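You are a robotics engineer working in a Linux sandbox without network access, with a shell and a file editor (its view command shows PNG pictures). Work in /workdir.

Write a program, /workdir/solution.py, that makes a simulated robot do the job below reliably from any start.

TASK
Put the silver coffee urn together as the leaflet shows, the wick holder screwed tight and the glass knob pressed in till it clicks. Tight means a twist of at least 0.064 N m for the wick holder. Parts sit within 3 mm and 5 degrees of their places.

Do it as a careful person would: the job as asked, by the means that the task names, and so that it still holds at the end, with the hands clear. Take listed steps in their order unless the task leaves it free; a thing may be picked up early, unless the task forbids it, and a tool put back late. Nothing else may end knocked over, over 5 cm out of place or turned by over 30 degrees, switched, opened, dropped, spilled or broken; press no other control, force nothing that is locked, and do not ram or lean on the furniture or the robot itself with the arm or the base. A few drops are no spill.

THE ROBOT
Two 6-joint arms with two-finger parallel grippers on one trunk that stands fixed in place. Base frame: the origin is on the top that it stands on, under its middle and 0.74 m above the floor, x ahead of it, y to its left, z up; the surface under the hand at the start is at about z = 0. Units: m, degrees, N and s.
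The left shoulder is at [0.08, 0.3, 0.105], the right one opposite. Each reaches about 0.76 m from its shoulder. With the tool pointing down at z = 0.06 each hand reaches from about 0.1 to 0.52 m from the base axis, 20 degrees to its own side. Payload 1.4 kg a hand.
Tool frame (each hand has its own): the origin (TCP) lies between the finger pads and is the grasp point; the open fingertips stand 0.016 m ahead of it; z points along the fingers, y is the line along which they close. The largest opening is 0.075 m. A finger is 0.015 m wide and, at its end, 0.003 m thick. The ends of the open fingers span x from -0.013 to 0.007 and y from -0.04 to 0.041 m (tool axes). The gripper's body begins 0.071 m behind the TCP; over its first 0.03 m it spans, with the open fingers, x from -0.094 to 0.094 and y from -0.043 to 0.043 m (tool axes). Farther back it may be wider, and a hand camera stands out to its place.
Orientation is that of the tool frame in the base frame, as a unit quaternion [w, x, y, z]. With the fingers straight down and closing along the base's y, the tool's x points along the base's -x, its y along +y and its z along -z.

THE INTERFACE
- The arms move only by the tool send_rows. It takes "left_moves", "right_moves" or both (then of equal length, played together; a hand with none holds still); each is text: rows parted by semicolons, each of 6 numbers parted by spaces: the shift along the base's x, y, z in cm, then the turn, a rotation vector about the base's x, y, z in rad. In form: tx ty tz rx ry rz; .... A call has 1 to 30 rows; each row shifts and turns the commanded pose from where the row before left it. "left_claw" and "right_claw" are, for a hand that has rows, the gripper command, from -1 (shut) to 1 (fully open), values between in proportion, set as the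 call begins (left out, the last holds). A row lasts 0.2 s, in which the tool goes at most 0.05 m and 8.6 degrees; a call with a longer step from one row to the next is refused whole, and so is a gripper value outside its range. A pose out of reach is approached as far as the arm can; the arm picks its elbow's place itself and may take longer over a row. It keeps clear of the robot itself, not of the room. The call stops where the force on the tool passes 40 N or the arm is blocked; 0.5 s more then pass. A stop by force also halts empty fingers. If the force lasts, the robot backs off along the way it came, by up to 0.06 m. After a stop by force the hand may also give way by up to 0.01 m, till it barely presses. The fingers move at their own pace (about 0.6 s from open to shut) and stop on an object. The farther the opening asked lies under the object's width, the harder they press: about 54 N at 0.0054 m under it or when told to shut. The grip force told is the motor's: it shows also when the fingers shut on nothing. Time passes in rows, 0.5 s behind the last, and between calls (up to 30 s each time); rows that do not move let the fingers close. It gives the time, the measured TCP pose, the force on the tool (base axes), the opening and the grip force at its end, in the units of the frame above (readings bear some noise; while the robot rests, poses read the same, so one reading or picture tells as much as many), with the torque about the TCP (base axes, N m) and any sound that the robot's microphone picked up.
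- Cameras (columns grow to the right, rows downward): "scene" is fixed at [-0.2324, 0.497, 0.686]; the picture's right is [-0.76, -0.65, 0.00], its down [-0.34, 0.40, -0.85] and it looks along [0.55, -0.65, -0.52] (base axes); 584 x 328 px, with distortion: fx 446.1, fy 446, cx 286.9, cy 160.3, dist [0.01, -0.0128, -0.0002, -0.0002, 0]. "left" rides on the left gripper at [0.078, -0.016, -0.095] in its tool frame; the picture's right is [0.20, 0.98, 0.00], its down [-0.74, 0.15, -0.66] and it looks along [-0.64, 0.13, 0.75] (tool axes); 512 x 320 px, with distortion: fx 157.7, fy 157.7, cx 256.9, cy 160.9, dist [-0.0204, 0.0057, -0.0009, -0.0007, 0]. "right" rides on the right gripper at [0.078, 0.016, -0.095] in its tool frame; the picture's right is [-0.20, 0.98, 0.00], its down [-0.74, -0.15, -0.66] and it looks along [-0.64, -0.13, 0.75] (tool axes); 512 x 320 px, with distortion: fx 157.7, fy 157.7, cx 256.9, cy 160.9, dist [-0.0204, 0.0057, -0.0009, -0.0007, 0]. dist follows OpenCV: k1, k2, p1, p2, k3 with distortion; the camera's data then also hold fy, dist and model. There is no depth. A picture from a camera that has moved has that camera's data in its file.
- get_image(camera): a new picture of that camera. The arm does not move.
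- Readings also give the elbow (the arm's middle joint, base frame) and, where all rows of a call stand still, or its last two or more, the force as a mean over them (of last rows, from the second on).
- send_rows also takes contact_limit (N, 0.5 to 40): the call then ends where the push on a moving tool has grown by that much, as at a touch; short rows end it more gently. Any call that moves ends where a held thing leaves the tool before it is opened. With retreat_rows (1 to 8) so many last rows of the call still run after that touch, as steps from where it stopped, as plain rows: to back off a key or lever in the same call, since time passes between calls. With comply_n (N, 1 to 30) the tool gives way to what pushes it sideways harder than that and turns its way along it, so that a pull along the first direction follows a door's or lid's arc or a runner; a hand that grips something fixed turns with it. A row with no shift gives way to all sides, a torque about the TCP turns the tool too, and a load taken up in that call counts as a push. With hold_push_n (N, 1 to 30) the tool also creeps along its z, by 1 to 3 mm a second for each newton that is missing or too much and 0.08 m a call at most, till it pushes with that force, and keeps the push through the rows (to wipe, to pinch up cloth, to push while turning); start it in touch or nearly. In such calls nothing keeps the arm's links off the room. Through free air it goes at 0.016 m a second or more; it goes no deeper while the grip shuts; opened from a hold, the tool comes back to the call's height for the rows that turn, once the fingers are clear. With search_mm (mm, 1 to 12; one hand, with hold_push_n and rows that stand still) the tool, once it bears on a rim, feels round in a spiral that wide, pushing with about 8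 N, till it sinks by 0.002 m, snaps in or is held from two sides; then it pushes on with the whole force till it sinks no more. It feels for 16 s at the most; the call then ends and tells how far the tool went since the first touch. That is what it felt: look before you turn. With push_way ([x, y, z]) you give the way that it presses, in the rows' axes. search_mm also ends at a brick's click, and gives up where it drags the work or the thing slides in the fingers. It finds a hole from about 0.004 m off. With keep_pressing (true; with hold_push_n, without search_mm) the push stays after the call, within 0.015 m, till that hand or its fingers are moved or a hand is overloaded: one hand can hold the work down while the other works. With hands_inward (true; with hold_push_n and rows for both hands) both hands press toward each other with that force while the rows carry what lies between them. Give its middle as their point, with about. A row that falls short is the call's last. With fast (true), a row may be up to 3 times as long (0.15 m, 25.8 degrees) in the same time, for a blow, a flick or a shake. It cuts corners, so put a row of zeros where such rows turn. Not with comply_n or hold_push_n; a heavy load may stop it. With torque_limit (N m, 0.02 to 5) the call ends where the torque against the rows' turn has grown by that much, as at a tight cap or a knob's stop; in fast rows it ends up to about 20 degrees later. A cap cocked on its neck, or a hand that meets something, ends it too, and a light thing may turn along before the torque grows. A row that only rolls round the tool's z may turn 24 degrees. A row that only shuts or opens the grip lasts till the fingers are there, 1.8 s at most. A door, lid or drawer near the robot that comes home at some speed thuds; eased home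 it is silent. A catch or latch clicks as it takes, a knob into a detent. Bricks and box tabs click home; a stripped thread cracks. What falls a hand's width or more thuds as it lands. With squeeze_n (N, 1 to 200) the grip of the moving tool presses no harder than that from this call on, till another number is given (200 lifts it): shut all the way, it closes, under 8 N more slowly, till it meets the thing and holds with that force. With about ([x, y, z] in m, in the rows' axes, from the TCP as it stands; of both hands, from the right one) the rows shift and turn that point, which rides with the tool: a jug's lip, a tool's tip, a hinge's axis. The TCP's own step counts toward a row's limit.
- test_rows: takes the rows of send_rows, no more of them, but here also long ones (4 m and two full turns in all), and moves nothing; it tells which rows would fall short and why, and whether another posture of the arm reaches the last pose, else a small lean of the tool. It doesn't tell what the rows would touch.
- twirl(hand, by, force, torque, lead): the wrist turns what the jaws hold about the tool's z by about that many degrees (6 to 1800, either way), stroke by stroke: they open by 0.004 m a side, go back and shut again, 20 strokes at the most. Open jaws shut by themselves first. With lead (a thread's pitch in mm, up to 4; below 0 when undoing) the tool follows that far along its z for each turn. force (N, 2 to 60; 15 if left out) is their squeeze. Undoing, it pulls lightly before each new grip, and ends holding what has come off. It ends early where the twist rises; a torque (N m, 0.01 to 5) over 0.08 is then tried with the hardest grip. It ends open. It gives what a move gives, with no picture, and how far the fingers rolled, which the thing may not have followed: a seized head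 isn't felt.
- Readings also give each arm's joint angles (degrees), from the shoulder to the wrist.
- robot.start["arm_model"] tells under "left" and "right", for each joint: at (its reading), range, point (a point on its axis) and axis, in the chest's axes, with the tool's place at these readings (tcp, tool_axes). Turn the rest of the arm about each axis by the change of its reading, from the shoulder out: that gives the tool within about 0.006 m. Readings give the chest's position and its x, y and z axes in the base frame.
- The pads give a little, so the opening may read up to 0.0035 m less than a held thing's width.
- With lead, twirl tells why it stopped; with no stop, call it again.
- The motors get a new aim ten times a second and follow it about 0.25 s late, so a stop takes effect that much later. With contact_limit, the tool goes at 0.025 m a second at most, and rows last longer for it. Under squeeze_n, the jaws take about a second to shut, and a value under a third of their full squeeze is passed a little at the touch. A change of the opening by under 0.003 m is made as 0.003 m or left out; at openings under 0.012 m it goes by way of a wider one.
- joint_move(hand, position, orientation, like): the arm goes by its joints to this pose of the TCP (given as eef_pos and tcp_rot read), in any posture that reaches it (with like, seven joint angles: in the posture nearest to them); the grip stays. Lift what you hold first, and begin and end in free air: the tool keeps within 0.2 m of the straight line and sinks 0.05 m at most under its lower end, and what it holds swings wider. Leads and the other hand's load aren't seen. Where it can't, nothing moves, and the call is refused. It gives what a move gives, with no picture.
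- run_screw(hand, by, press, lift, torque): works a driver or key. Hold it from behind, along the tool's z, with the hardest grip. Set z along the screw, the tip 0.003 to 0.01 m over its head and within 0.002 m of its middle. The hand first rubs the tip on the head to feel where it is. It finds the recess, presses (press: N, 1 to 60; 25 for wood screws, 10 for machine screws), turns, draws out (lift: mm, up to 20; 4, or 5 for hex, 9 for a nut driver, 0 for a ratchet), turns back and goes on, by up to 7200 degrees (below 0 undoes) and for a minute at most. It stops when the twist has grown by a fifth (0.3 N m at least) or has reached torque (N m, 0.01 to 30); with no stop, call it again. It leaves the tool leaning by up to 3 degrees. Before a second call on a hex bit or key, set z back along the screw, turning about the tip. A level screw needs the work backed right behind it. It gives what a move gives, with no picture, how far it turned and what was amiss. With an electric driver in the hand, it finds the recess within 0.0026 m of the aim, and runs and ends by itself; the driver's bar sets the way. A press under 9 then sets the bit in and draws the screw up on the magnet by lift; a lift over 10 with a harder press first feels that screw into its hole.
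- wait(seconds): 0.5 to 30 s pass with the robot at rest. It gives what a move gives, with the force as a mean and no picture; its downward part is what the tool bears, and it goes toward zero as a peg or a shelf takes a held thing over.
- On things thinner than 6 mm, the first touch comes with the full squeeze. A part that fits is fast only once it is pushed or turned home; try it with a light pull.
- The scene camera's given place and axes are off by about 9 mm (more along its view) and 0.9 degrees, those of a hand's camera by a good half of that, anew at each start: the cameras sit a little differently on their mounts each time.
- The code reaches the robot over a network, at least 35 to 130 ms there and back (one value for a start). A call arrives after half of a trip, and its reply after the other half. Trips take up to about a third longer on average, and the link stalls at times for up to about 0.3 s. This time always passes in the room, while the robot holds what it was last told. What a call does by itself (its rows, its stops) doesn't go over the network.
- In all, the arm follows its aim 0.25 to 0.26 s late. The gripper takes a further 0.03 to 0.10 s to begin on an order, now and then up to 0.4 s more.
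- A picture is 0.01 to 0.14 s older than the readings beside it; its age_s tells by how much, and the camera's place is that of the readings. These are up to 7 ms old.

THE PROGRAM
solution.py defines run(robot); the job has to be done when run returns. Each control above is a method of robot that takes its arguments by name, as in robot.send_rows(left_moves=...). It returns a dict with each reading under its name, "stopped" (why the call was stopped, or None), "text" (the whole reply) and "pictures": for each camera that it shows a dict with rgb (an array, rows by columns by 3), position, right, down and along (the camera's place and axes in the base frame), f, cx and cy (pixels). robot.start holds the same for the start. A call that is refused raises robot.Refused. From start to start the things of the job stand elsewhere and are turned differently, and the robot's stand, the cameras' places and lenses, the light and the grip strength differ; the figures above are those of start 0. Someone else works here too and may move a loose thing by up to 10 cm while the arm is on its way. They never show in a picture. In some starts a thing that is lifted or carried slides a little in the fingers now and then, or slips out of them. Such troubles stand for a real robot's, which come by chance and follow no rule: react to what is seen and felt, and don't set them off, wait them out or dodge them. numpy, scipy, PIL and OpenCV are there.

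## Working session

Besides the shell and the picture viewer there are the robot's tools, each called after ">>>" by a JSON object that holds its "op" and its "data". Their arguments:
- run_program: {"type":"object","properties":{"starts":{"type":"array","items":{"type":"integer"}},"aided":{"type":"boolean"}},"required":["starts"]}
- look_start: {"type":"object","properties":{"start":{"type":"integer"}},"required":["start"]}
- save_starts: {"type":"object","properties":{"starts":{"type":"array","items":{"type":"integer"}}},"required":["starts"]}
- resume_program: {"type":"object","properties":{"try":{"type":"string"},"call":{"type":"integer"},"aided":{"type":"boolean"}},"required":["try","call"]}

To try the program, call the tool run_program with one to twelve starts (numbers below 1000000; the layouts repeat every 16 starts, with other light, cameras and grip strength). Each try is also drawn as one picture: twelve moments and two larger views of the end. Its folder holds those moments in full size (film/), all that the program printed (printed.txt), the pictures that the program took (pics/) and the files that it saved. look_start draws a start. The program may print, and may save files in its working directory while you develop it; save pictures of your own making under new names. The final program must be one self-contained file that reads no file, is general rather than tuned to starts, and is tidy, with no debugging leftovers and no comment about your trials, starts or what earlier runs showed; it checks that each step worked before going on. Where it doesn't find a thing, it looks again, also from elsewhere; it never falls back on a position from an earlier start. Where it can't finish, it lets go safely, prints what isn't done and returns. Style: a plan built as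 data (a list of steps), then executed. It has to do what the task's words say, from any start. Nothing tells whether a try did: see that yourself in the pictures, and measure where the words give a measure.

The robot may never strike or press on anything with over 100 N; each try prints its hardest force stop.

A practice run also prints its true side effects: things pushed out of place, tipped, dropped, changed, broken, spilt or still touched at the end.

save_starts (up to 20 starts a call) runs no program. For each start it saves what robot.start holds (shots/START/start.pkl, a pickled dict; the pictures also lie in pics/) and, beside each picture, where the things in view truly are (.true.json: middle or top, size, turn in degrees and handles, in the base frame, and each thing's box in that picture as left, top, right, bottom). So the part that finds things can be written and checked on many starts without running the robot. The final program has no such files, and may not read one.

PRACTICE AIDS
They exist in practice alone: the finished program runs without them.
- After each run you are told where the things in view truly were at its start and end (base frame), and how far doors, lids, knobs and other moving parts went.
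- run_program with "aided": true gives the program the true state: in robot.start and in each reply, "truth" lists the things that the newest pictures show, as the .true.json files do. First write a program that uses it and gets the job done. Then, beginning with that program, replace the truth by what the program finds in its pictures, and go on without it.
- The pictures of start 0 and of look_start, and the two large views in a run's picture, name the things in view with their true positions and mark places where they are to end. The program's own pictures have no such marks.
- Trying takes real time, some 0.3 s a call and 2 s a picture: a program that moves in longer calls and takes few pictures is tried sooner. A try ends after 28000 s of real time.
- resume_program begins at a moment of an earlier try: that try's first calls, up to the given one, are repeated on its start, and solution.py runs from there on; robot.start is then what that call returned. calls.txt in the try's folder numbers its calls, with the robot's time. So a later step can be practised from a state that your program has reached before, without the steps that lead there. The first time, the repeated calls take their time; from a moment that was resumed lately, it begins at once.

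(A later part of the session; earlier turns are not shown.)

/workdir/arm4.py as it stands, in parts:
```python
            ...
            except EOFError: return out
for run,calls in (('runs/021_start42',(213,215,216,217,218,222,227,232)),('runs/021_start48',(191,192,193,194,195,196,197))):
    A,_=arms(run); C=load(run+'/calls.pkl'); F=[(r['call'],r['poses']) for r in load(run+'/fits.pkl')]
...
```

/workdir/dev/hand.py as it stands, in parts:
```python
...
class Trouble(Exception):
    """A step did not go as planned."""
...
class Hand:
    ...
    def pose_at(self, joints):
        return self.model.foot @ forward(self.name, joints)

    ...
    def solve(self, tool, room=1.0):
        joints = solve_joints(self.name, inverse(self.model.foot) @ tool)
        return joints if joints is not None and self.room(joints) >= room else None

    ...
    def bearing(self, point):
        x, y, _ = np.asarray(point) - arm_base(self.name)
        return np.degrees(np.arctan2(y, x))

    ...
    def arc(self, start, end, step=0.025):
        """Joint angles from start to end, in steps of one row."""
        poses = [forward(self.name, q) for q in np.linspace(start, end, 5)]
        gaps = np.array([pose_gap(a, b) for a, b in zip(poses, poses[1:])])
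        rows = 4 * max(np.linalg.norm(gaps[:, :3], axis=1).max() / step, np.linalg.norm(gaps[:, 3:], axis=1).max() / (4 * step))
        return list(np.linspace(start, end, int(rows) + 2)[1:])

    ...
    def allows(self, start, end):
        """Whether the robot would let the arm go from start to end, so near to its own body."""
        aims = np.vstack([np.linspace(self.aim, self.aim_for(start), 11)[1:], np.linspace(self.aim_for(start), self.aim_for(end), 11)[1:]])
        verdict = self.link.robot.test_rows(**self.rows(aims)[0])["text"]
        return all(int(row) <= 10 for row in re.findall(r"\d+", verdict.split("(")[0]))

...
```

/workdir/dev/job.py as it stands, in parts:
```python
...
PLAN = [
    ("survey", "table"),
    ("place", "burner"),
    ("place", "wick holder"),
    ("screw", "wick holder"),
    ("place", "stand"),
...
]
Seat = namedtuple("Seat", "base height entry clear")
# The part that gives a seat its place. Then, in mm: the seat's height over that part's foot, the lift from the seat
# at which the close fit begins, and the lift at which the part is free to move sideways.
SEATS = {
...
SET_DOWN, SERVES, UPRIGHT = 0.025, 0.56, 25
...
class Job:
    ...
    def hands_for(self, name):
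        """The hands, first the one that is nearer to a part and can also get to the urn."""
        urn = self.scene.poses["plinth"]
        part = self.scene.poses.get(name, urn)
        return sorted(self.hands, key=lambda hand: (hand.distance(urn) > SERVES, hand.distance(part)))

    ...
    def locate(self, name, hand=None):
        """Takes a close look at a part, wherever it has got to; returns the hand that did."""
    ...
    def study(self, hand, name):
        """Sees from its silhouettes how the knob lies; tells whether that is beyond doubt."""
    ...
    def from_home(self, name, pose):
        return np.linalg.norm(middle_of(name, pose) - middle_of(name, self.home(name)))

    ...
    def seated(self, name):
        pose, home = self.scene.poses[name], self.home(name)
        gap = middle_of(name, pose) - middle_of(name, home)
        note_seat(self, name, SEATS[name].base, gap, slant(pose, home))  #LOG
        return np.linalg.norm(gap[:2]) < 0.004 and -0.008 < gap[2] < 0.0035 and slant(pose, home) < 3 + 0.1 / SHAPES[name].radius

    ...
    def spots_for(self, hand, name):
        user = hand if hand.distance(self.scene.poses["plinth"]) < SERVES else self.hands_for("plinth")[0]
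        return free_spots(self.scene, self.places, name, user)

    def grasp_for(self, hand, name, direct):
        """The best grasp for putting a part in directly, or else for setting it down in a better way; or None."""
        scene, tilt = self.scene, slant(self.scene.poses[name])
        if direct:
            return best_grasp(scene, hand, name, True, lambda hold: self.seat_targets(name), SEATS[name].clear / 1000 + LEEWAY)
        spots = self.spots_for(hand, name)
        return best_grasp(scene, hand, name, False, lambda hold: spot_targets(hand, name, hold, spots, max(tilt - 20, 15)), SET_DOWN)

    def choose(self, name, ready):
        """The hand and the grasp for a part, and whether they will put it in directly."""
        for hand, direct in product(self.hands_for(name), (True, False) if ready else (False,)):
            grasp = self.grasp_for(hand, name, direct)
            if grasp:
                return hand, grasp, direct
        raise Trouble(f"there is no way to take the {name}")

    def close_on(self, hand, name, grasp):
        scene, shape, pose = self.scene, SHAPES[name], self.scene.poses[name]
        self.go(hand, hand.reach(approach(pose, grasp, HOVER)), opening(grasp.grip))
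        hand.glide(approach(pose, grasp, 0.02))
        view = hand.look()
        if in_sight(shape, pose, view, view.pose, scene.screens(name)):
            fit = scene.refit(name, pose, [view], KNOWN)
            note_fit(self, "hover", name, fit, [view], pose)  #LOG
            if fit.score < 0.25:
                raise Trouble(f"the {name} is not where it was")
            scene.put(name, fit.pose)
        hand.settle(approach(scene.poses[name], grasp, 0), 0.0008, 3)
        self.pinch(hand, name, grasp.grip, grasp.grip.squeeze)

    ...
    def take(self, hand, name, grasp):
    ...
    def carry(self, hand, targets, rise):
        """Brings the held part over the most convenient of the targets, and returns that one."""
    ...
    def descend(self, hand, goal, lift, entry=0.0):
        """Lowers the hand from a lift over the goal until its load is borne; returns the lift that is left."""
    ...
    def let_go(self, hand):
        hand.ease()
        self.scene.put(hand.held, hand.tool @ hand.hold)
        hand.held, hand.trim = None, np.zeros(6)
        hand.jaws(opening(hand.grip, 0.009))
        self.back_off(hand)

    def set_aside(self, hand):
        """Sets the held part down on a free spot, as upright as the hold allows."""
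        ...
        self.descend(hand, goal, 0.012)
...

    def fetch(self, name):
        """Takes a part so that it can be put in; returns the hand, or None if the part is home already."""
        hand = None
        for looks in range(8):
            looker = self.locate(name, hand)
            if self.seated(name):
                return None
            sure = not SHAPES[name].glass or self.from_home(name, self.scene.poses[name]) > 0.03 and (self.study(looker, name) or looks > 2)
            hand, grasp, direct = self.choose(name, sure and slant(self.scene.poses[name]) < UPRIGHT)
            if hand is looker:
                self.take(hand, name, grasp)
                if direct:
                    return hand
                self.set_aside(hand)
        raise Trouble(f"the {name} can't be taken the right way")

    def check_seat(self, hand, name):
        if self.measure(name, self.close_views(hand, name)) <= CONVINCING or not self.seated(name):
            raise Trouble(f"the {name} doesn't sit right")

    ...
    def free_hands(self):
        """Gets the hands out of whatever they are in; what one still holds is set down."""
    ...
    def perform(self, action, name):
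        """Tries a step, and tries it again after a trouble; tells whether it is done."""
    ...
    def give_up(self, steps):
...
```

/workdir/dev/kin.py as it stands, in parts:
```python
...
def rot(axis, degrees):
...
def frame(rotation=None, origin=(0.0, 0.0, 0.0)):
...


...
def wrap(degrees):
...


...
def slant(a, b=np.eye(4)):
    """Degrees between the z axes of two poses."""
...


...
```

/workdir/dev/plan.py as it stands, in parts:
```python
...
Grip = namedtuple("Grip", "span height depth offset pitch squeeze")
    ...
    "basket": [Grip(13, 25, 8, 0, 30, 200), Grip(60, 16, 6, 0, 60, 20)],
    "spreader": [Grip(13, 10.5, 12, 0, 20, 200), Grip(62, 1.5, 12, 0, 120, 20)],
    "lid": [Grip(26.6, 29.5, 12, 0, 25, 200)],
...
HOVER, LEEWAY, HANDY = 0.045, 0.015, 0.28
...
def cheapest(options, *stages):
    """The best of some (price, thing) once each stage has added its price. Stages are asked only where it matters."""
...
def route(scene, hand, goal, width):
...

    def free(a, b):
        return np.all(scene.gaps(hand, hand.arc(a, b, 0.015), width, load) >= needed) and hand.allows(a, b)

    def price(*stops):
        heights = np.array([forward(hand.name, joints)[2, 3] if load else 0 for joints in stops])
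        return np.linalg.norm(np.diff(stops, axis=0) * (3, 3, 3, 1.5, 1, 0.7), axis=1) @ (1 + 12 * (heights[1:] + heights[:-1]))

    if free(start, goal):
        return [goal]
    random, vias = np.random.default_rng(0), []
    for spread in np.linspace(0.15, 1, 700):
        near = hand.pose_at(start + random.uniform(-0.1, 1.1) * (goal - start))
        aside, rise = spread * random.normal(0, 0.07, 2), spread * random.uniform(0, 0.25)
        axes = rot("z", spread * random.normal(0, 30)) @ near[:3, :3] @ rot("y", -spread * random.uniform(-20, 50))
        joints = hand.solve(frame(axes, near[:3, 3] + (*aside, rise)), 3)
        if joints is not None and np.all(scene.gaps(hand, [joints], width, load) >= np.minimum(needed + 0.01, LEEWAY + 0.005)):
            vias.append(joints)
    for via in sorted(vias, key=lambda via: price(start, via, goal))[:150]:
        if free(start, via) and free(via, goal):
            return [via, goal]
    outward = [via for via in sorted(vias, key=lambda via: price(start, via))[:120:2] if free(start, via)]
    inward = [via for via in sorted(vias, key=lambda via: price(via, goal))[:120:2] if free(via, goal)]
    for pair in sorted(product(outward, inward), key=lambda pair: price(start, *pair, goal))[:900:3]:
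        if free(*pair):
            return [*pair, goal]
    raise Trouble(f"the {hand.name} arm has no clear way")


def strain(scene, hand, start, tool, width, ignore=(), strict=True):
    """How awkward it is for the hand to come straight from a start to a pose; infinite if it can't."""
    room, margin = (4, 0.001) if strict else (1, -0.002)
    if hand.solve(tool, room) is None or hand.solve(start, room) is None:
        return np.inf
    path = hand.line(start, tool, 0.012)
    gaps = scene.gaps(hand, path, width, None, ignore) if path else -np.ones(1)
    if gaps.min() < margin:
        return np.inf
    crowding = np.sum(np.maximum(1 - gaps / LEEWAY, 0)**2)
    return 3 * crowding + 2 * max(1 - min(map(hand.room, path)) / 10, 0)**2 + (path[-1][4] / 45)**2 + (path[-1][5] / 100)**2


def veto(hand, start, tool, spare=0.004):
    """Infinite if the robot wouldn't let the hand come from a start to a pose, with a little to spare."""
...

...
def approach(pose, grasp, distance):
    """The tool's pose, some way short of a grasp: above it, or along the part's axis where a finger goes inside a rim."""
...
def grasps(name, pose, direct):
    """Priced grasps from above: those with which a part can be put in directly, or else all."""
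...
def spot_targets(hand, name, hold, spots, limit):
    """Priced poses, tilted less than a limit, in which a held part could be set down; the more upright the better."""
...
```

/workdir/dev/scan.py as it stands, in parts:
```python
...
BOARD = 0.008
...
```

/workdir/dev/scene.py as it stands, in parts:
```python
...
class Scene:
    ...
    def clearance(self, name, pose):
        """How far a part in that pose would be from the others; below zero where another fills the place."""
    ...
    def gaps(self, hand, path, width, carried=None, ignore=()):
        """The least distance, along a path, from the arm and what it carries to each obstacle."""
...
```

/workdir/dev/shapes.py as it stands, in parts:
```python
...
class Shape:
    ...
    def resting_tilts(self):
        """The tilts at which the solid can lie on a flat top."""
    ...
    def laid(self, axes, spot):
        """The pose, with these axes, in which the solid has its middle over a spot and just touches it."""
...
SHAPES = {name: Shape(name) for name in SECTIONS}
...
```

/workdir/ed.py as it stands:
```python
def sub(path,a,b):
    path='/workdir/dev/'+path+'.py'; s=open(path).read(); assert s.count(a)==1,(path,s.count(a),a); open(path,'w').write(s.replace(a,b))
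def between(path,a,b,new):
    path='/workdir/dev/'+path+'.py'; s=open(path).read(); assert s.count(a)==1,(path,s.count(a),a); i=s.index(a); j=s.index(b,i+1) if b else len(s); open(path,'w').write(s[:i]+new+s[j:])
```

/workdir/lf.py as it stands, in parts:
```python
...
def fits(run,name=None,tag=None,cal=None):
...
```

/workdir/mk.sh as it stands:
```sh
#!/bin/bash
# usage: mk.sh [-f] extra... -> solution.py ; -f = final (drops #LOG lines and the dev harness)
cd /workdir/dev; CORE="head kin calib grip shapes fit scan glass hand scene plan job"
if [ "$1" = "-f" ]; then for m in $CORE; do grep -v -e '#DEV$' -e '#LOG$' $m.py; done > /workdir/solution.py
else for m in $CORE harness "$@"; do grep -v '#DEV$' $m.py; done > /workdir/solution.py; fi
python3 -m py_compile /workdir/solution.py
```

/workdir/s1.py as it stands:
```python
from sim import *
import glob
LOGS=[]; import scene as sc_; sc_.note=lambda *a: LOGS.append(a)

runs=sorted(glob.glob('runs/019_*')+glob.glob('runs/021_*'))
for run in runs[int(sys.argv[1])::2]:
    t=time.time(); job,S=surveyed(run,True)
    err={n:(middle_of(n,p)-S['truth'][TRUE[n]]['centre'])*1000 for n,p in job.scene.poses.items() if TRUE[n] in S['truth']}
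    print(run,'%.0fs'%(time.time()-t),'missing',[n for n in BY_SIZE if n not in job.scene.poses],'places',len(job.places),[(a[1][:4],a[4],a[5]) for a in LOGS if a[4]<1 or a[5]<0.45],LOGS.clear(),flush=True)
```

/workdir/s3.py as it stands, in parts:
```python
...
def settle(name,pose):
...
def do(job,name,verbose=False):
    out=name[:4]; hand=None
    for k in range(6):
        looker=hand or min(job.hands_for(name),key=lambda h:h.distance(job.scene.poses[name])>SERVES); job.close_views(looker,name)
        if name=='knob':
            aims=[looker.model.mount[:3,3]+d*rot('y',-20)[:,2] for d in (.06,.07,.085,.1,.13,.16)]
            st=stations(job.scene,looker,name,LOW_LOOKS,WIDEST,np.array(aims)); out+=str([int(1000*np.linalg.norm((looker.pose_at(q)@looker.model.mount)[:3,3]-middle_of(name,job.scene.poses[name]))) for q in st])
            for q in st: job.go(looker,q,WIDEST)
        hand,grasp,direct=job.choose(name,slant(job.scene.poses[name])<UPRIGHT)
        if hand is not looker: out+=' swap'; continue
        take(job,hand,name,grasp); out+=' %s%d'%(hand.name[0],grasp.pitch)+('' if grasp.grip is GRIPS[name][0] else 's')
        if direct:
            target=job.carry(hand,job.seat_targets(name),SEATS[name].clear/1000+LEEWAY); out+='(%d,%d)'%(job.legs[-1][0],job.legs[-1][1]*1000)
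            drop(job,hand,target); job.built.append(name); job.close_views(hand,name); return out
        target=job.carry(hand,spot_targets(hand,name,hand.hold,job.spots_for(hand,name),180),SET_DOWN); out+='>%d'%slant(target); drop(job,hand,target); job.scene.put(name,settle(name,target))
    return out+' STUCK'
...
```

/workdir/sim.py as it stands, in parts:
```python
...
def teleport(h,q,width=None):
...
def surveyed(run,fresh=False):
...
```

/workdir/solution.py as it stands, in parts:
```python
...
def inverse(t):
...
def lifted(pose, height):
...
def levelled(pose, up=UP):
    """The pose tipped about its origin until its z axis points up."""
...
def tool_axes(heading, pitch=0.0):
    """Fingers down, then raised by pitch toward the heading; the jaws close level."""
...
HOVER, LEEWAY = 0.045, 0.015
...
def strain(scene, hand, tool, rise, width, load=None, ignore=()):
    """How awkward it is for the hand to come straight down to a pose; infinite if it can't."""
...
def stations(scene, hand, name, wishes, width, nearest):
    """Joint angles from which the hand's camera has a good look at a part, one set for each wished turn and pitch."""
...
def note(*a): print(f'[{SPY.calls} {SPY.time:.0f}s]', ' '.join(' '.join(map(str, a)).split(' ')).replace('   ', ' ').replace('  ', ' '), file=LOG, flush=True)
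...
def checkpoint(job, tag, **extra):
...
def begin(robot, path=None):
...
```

```bash
cd /workdir && python3 - <<'EOF'
from ed import *
between('plan','    def free(a, b):','    def price(','''    def free(a, b):
        path = hand.arc(a, b, 0.015)
        return all(np.all(scene.gaps(hand, part, width, load) >= needed) for part in (path[len(path) // 2 % 5::5], path)) and hand.allows(a, b)

''')
between('plan','    random, vias = np.random','    raise Trouble(f"the {hand.name} arm has no clear way")','''    random, vias = np.random.default_rng(0), []
    for spread in np.linspace(0.15, 1, 700):
        near = hand.pose_at(start + random.uniform(-0.1, 1.1) * (goal - start))
        aside, rise = spread * random.normal(0, 0.07, 2), spread * random.uniform(0, 0.25)
        heading = hand.bearing(near[:3, 3])
        turn = rot("z", heading + spread * random.normal(0, 30)) @ rot("y", spread * random.uniform(-50, 15)) @ rot("z", -heading)
        joints = hand.solve(frame(turn @ near[:3, :3], near[:3, 3] + (*aside, rise)), 3)
        if joints is not None and np.all(scene.gaps(hand, [joints], width, load) >= needed + 0.005):
            vias.append(joints)
    via = cheapest([(price(start, via, goal), via) for via in vias], lambda via: 0 if free(start, via) and free(via, goal) else np.inf)[1]
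    if via is not None:
        return [via, goal]
    outward, inward = [via for via in vias[::2] if free(start, via)], [via for via in vias[1::2] if free(via, goal)]
    for pair in sorted(product(outward[-40:], inward[-40:]), key=lambda pair: price(start, *pair, goal))[::3]:
        if free(*pair):
            return [*pair, goal]
''')
sub('plan','''    via = cheapest([(price(start, via, goal), via) for via in vias], lambda via: 0 if free(start, via) and free(via, goal) else np.inf)[1]
    if via is not None:
        return [via, goal]
''','''    for via in sorted(vias, key=lambda via: price(start, via, goal)):
        if free(start, via) and free(via, goal):
            return [via, goal]
''')
sub('plan','(4, 0.001) if strict','(4, 0.0005) if strict')
sub('plan','Grip(13, 10.5, 12, 0, 20, 200)','Grip(13, 11, 12, 0, 20, 200)')
import re
s=open('dev/job.py').read()
s=s.replace('SEATS[name].clear / 1000 + LEEWAY','SEATS[name].hover / 1000').replace('"base height entry clear"','"base height entry hover"').replace('and the lift at which the part is free to move sideways.','and the lift at which the part is brought over the seat.')
s=re.sub(r'(Seat\("\w+", [\d.]+, \d+, )(\d+)\)',lambda m:m.group(1)+str(int(m.group(2))+19)+')',s)
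open('dev/job.py','w').write(s)
between('job','    def choose(','    def close_on(','''    def choose(self, name, ready, moved=False):
        """The hand and the grasp for a part, and whether they will put it in directly."""
        ways = product(self.hands_for(name), (True, False) if ready else (False,))
        for hand, direct in sorted(ways, key=lambda way: moved and not way[1]):
            grasp = self.grasp_for(hand, name, direct)
            if grasp:
                return hand, grasp, direct
        raise Trouble(f"there is no way to take the {name}")

''')
between('job','    def fetch(','    def check_seat(','''    def fetch(self, name):
        """Takes a part so that it can be put in; returns the hand, or None if the part is home already."""
        hand, moves = None, 0
        for _ in range(8):
            looker = self.locate(name, hand)
            if self.seated(name):
                return None
            sure = not SHAPES[name].glass or self.from_home(name, self.scene.poses[name]) > 0.03 and (self.study(looker, name) or moves > 1)
            hand, grasp, direct = self.choose(name, sure and slant(self.scene.poses[name]) < UPRIGHT, moves > 0)
            if hand is looker:
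                self.take(hand, name, grasp)
                if direct:
                    return hand
                self.set_aside(hand)
                moves += 1
        raise Trouble(f"the {name} can't be taken the right way")

''')
EOF
sed -i 's/SEATS\[name\].clear\/1000+LEEWAY/SEATS[name].hover\/1000/' s3.py; sed -n 19,32p dev/job.py
(python3 s3.py 0 > /tmp/a0.txt 2>&1 & python3 s3.py 1 > /tmp/a1.txt 2>&1; wait); cat /tmp/a0.txt /tmp/a1.txt | cut -c1-400
```

```text
Seat = namedtuple("Seat", "base height entry hover")
# The part that gives a seat its place. Then, in mm: the seat's height over that part's foot, the lift from the seat
# at which the close fit begins, and the lift at which the part is brought over the seat.
SEATS = {
    "burner": Seat("plinth", 8, 6, 25),
    "wick holder": Seat("burner", 25.3, 5, 24),
    "stand": Seat("plinth", 8, 6, 63),
    "pot": Seat("stand", 55.7, 5, 24),
    "stem": Seat("pot", 5.5, 9, 102),
    "basket": Seat("pot", 45.5, 49, 68),
    "spreader": Seat("pot", 77.8, 17, 36),
    "lid": Seat("pot", 82.7, 5, 31),
    "knob": Seat("lid", 28, 5, 24),
}
32 37s 424 vias 17 burn r0(1,57) | wick r0(1,74) | stan r10(2,190) | pot r20(2,169) | stem r35(2,257) | bask r20(2,214) | spre r15(2,198) | lid r25(2,226) | knob[137, 63, 63, 63, 63] r25(2,221) | press 25
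38 35s 363 vias 15 burn l0(1,55) | wick l0(1,69) | stan l10(2,198) | pot l20(2,165) | stem r35(2,260) | bask r25(2,207) | spre r25(1,193) | lid r25(2,211) | knob[167, 135, 103, 103, 88] r30(2,216) | press 30
42 30s 324 vias 11 burn r0(1,52) | wick r0(1,71) | stan r10(2,186) | pot r20(1,167) | stem r35(1,253) | bask r25(2,204) | spre r20(2,195) | lid r25(2,228) | knob[88, 103, 103, 63, 137] r25(2,218) | press 30
44 41s 441 vias 14 burn l0(1,56) | wick l0(1,73) | stan l10(2,187) | pot l20(2,168) | stem r35(2,255) | bask r20(2,206) | spre r20(1,197) | lid r25(2,214) | knob[167, 167, 137, 137, 167] r-15>0[166, 88, 73, 63, 63] r25(2,220) | press 30
46 31s 284 vias 13 burn l0(1,64) | wick l0(1,74) | stan l10(2,135) | pot l20(2,171) | stem r30(1,268) | bask r25(2,212) | spre r20(2,198) | lid r25(2,216) | knob[88, 86, 63, 63, 137] r25(2,229) | press 30
48 36s 410 vias 15 burn r0(1,57) | wick r0(1,73) | stan r10(2,202) | pot r20(2,175) | stem r35(2,258) | bask r20(2,207) | spre r15(2,198) | lid r25(2,219) | knob[137, 63, 63, 63, 63] r25(2,221) | press 25
50 36s 410 vias 15 burn l0(1,57) | wick l0(1,75) | stan l10(2,155) | pot l20(2,168) | stem r35(2,256) | bask r20(2,206) | spre r20(2,196) | lid r20(2,215) | knob[63, 63, 63, 63, 107] r20(2,220) | press 25
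55 39s 357 vias 19 burn l0(1,75) | wick l0(1,72) | stan l10(2,200) | pot l20(2,167) | stem r35(2,262) | bask r25(2,205) | spre r25(1,196) | lid r25(2,213) | knob[137, 63, 63, 86, 71] r30(1,218) | press 30
37 37s 406 vias 17 burn l0(1,74) | wick l0(1,72) | stan l10(2,161) | pot l20(2,167) | stem r35(2,254) | bask r25(2,206) | spre r20(2,196) | lid r25(2,213) | knob[107, 63, 63, 63, 73] r25(2,226) | press 30
41 39s 430 vias 16 burn l0(1,56) | wick l0(1,72) | stan l10(2,178) | pot l20(2,167) | stem r35(2,256) | bask r25(2,205) | spre r20(2,202) | lid r25(2,214) | knob[73, 63, 63, 63, 137] r25(1,219) | press 25
43 38s 446 vias 16 burn l0(1,63) | wick l0(1,75) | stan l10(2,151) | pot l20(2,170) | stem r35(2,257) | bask r20(2,216) | spre r15(2,200) | lid r20(2,217) | knob[63, 63, 63, 63, 137] r20(2,228) | press 25
45 33s 369 vias 14 burn l0(1,70) | wick l0(1,73) | stan l10(2,202) | pot l20(2,169) | stem r35(1,256) | bask r25(2,210) | spre r25(1,205) | lid r25(2,225) | knob[88, 103, 86, 63, 137] r25(1,221) | press 30
47 35s 321 vias 16 burn l0(1,56) | wick l-5(1,71) | stan l10(2,200) | pot l20(2,167) | stem r35(2,254) | bask r25(2,205) | spre r20(1,201) | lid r25(2,213) | knob[103, 103, 132, 89, 167] r25(2,224) | press 30
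49 38s 463 vias 16 burn l0(1,64) | wick l0(1,72) | stan l10(2,205) | pot l20(2,168) | stem r35(2,259) | bask r25(2,205) | spre r25(1,195) | lid r25(2,215) | knob[107, 63, 63, 63, 63] r30(1,220) | press 30
52 37s 360 vias 17 burn l0(1,58) | wick l0(1,72) | stan l10(2,144) | pot l20(2,168) | stem r35(2,255) | bask r25(2,206) | spre r25(1,195) | lid r25(2,214) | knob[63, 63, 63, 63, 137] r25(2,223) | press 30
56 31s 353 vias 10 burn l0(1,55) | wick l0(1,73) | stan l10(2,133) | pot l20(2,169) | stem r30(1,257) | bask r20(2,207) | spre r20(2,197) | lid r25(2,215) | knob[63, 63, 63, 63, 137] r25(2,228) | press 25
```

```bash
cd /workdir && cat > s5.py <<'EOF'
from s3 import *
import copy as cp
job,S=surveyed('runs/021_start43' if sys.argv[1]=='0' else 'runs/021_start48'); job.legs=[]; rng=np.random.default_rng(int(sys.argv[1]))
for a,name in PLAN:
    if a!='place': continue
    start=job.scene.poses[name]; keep=dict(job.scene.poses); built=list(job.built); qs=[h.joints for h in job.hands]
    def reset():
        job.scene.poses=dict(keep); job.built=list(built)
        for h,q in zip(job.hands,qs): h.held=None; teleport(h,q,.04)
    for tilt in SHAPES[name].resting_tilts():
        if tilt<10 or (name,tilt) in (('pot',40),('pot',71),('pot',88)): continue
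        res=[]
        for k in range(4 if tilt<180 else 1):
            reset()
            while True:
                u=rng.uniform(0,.6); spot=start[:3,3]*(1-u)+u*keep['plinth'][:3,3]+rng.normal(0,.02,3); spot[2]=job.scene.table+BOARD
                b=rng.uniform(0,360); pose=SHAPES[name].laid(rot('z',b)@rot('y',tilt)@rot('z',rng.uniform(0,360)),spot)
                if job.scene.clearance(name,pose)>.01: break
            job.scene.put(name,pose); t=time.time()
            try: r=do(job,name)
            except Trouble as e: r='!!'+str(e)[:16]
            import re
            res.append('b%d %s %.0fs'%(wrap(b-job.hands_for('plinth')[0].bearing(spot)) if name=='knob' else wrap(b-job.busy.bearing(spot)),re.sub(r'\[.*?\]|\(.*?\)','',r[4:] if r[0]!='!' else r),time.time()-t))
        print(name,tilt,' | '.join(res),flush=True)
    reset(); do(job,name)
EOF
(timeout 570 python3 s5.py 0 > /tmp/a0.txt 2>&1 & timeout 570 python3 s5.py 1 > /tmp/a1.txt 2>&1; wait); cat /tmp/a0.txt /tmp/a1.txt | cut -c1-300
```

```text
burner 90 b-18  l65>14 l0 6s | b-17  l65>14 l0 5s | b-77  l55>14 l0 8s | b-61  l55>14 l0 6s
burner 144 b-118  l105>55 l95>45 l105>55 l105>55 l105>55 l105>55 STUCK 9s | b-108  l105>55 l105>55 l105>55 l105>55 l105>55 l105>55 STUCK 10s | b127  l-95>55 l65>14 l0 11s | b-11  l115>64 l95>45 l105>55 l105>55 l105>55 l105>55 STUCK 7s
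burner 180 b124  l-135>95 l65>14 l0 12s
wick holder 89 b146  l-40>0 l0 6s | b-101  l50>0 l0 6s | b19  l70>20 l0 5s | b-169  l-40>0 l0 5s
wick holder 131 b17  l110>59 l70>20 l0 6s | b85  l130>80 l70>20 l0 6s | b53  l100>50 l70>20 l0 6s | b-41  l110>59 l70>20 l0 6s
stand 103 b162  l240s>70 l240s>70 l240s>70 l240s>70 l240s>70 l240s>70 STUCK 21s | b0 !!there is no way  2s | b-89  l240s>70 l240s>70 l240s>70 l240s>70 l240s>70 l240s>70 STUCK 16s | b-29  l130s>70 l130s>70 l130s>70 l130s>70 l130s>70 l130s>70 STUCK 16s
stand 180 b161  l130s>70 l130s>70 l130s>70 l130s>70 l130s>70 l130s>70 STUCK 18s
pot 94 b11 !!there is no way  1s | b-12 !!there is no way  1s | b-148 l30>0 l20 10s | b-7 !!there is no way  2s
pot 180 b-31 !!there is no way  3s
stem 100 b127  r80s>19 r35 7s | b163  r-60s>9 r35 6s | b70  r80s>19 r35 7s | b-143  r-60s>9 r35 6s
basket 89 b-78  r60s>9 r20 9s | b-88  r60s>9 r20 10s | b47  r90s>40 r20 8s | b-4  r80s>30 r20 8s
basket 180 b-147  r140s>90 r70s>20 r20 18s
spreader 158 b35  r130s>80 r140s>90 r140s>90 r140s>90 r140s>90 r140s>90 STUCK 35s | b137  r120s>70 r15 13s | b-83  r130s>80 r140s>90 r140s>90 r140s>90 r140s>90 r140s>90 STUCK 36s | b106  r120s>70 r15 13s
spreader 180 b-55  r140s>90 r140s>90 r140s>90 r140s>90 r140s>90 r140s>90 STUCK 36s
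lid 139 b31 !!there is no way  2s | b-174 !!there is no way  2s | b147 !!there is no way  2s | b38 !!there is no way  2s
lid 180 b123 !!there is no way  5s
knob 54 b-164  r25>0 r20 17s | b21  r25>0 r20 17s | b-77  r-5>0 r20 16s | b91  r35>0 r20 16s
burner 90 b93  r85>35 r0 6s | b-103  r55>14 r0 7s | b29  r85>35 r0 5s | b152  r-45>14 r0 5s
burner 144 b-151  r-105>65 r-75>35 r0 9s | b-147  r-105>65 r-75>35 r0 9s | b170  r-95>55 r-75>35 r0 9s | b44  r165>115 r85>35 r0 8s
burner 180 b-61  r-135>95 r-75>35 r0 10s
wick holder 89 b-81  r60>20 r0 7s | b29  r90>50 r80>40 r0 7s | b-148  r-50>10 r0 4s | b84  r70>30 r0 7s
wick holder 131 b110  r-90>50 r-70>30 r0 11s | b-148  r-90>50 r-70>30 r0 9s | b-30  r120>70 r80>40 r0 9s | b-13  r120>70 r80>40 r0 9s
stand 103 b-101  r240s>80 r130s>70 r130s>70 r130s>70 r130s>70 r130s>70 STUCK 19s | b-137  r50>0 r10 9s | b-102  r240s>80 r130s>70 r130s>70 r130s>70 r130s>70 r130s>70 STUCK 19s | b-1  r130s>70 r130s>70 r130s>70 r130s>70 r130s>70 r130s>70 STUCK 14s
stand 180 b157  r130s>70 r130s>70 r130s>70 r130s>70 r130s>70 r130s>70 STUCK 20s
pot 94 b-24 !!there is no way  1s | b78 !!there is no way  1s | b-10 !!there is no way  1s | b10 !!there is no way  1s
pot 180 b-61 !!there is no way  4s
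stem 100 b52  r90s>30 r35 12s | b80  r80s>19 r35 12s | b-83  r90s>30 r35 8s | b-70  r90s>30 r35 8s
basket 89 b-86  r50s>10 r20 13s | b12  r100s>50 r80s>30 r20 21s | b20  r90s>40 r20 17s | b14  r70s>20 r20 12s
basket 180 b-134  r140s>90 r80s>30 r20 30s
spreader 158 b68  r120s>70 r15 20s | b78  r120s>70 r15 21s | b-127  r120s>70 r15 18s | b-160  r250s>59 r15 14s
spreader 180 b104  r140s>90 r150s>100 r150s>100 r150s>100 r150s>100 r150s>100 STUCK 34s
lid 139 b74 !!there is no way  2s | b105 !!there is no way  2s | b146 !!there is no way  3s | b160 !!there is no way  3s
lid 180 b-51 !!there is no way  3s
knob 54 b-166  r-15>0 r25 14s | b-41  r45>0 r25 14s | b-1  r55>14 r25 16s | b87  r25>0 r25 14s
```

```bash
cd /workdir && python3 - <<'EOF'
from ed import *
between('plan','def spot_targets(','def stations(','''def spot_targets(hand, name, hold, spots, limit):
    """Priced poses, tilted less than a limit, in which a held part could be set down: the more upright the better.
    One that won't stand yet is best laid across the arm, where the wrist can lean either way."""
    targets = []
    for turn, pitch in product(range(-90, 91, 30), range(-50, 71, 10)):
        turned = frame(tool_axes(turn, pitch) @ hold[:3, :3])
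        laid = SHAPES[name].laid((levelled(turned) if slant(turned) < 7 else turned)[:3, :3], np.zeros(3))
        awkward = slant(laid) / 6 + (slant(laid) > 40) * (90 - abs(turn)) / 10
        if slant(laid) < limit:
            targets += [(price + awkward, frame(rot("z", hand.bearing(spot)), spot) @ laid) for price, spot in spots]
    return targets


''')
EOF
cat > dev/x1.py <<'EOF'
def do_steps(job, steps):
    for step in steps:
        if not job.perform(*step): note('FAILED', *step); return False
        checkpoint(job, ' '.join(step))
    return True
def run(robot):
    job, _ = begin(robot)
    try: note('DONE' if do_steps(job, PLAN) else job.give_up([]))
    except Exception: note(traceback.format_exc()[-1200:])
EOF
cat > dev/x7.py <<'EOF'
def knob_trials(job, count):
    scene = job.scene; name = 'knob'; rng = np.random.default_rng(int(abs(scene.poses['plinth'][0, 3]) * 1e6))
    for k in range(count):
        try:
            hand = job.locate(name); job.study(hand, name); pose = scene.poses[name]
            if slant(pose) > 25 and rng.random() < 0.6:
                hand, grasp, _ = job.choose(name, False); job.take(hand, name, grasp); job.set_aside(hand); note('TRIAL stood up'); continue
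            opts = [(rng.random(), g) for _, g in grasps(name, pose, False) if abs(180 - slant(approach(pose, g, 0))) > 25]
            grasp = cheapest(opts, lambda g: 0 if strain(scene, hand, approach(pose, g, HOVER), approach(pose, g, 0), 0.041) < 5 else np.inf, lambda g: veto(hand, approach(pose, g, HOVER), approach(pose, g, 0)))[1]
            job.take(hand, name, grasp); wish = rng.choice([50, 60, 90, 125, 170])
            targets = [(abs(slant(t) - wish) / 5 + rng.uniform(0, 3), t) for _, t in spot_targets(hand, name, hand.hold, [s for s in job.spots_for(hand, name) if s[0] < 2], 181)]
            goal = job.carry(hand, targets, SET_DOWN) @ inverse(hand.hold); hand.settle(lifted(goal, 0.012), 0.001, 3); job.descend(hand, goal, 0.012); job.let_go(hand); note('TRIAL tumbled')
        except Trouble as t:
            note('TROUBLE trial', t)
            try: job.free_hands(); job.doubt = False
            except Trouble: pass
def run(robot):
    job, _ = begin(robot)
    try:
        if do_steps(job, PLAN[:-3]): knob_trials(job, 4); checkpoint(job, 'trials'); note('DONE' if do_steps(job, PLAN[-3:]) else '')
    except Exception: note(traceback.format_exc()[-1200:])
EOF
./mk.sh x1 x7 && python3 - <<'EOF'
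import ast,builtins,sys
src=open('/workdir/solution.py').read(); tree=ast.parse(src)
# crude undefined-name and duplicate check
import symtable
top=symtable.symtable(src,'s','exec'); defined={s.get_name() for s in top.get_symbols() if s.is_assigned() or s.is_imported() or s.is_namespace()}|set(dir(builtins))
def walk(t):
    for s in t.get_symbols():
        if s.is_global() and s.get_name() not in defined: print('undefined',s.get_name(),t.get_name())
    for c in t.get_children(): walk(c)
walk(top)
names=[n.name for n in tree.body if isinstance(n,(ast.FunctionDef,ast.ClassDef))]+[x.id for n in tree.body if isinstance(n,ast.Assign) for t in n.targets for x in ast.walk(t) if isinstance(x,ast.Name)]
print('dups',{n for n in names if names.count(n)>1})
EOF
```

```text
dups {'run'}
```

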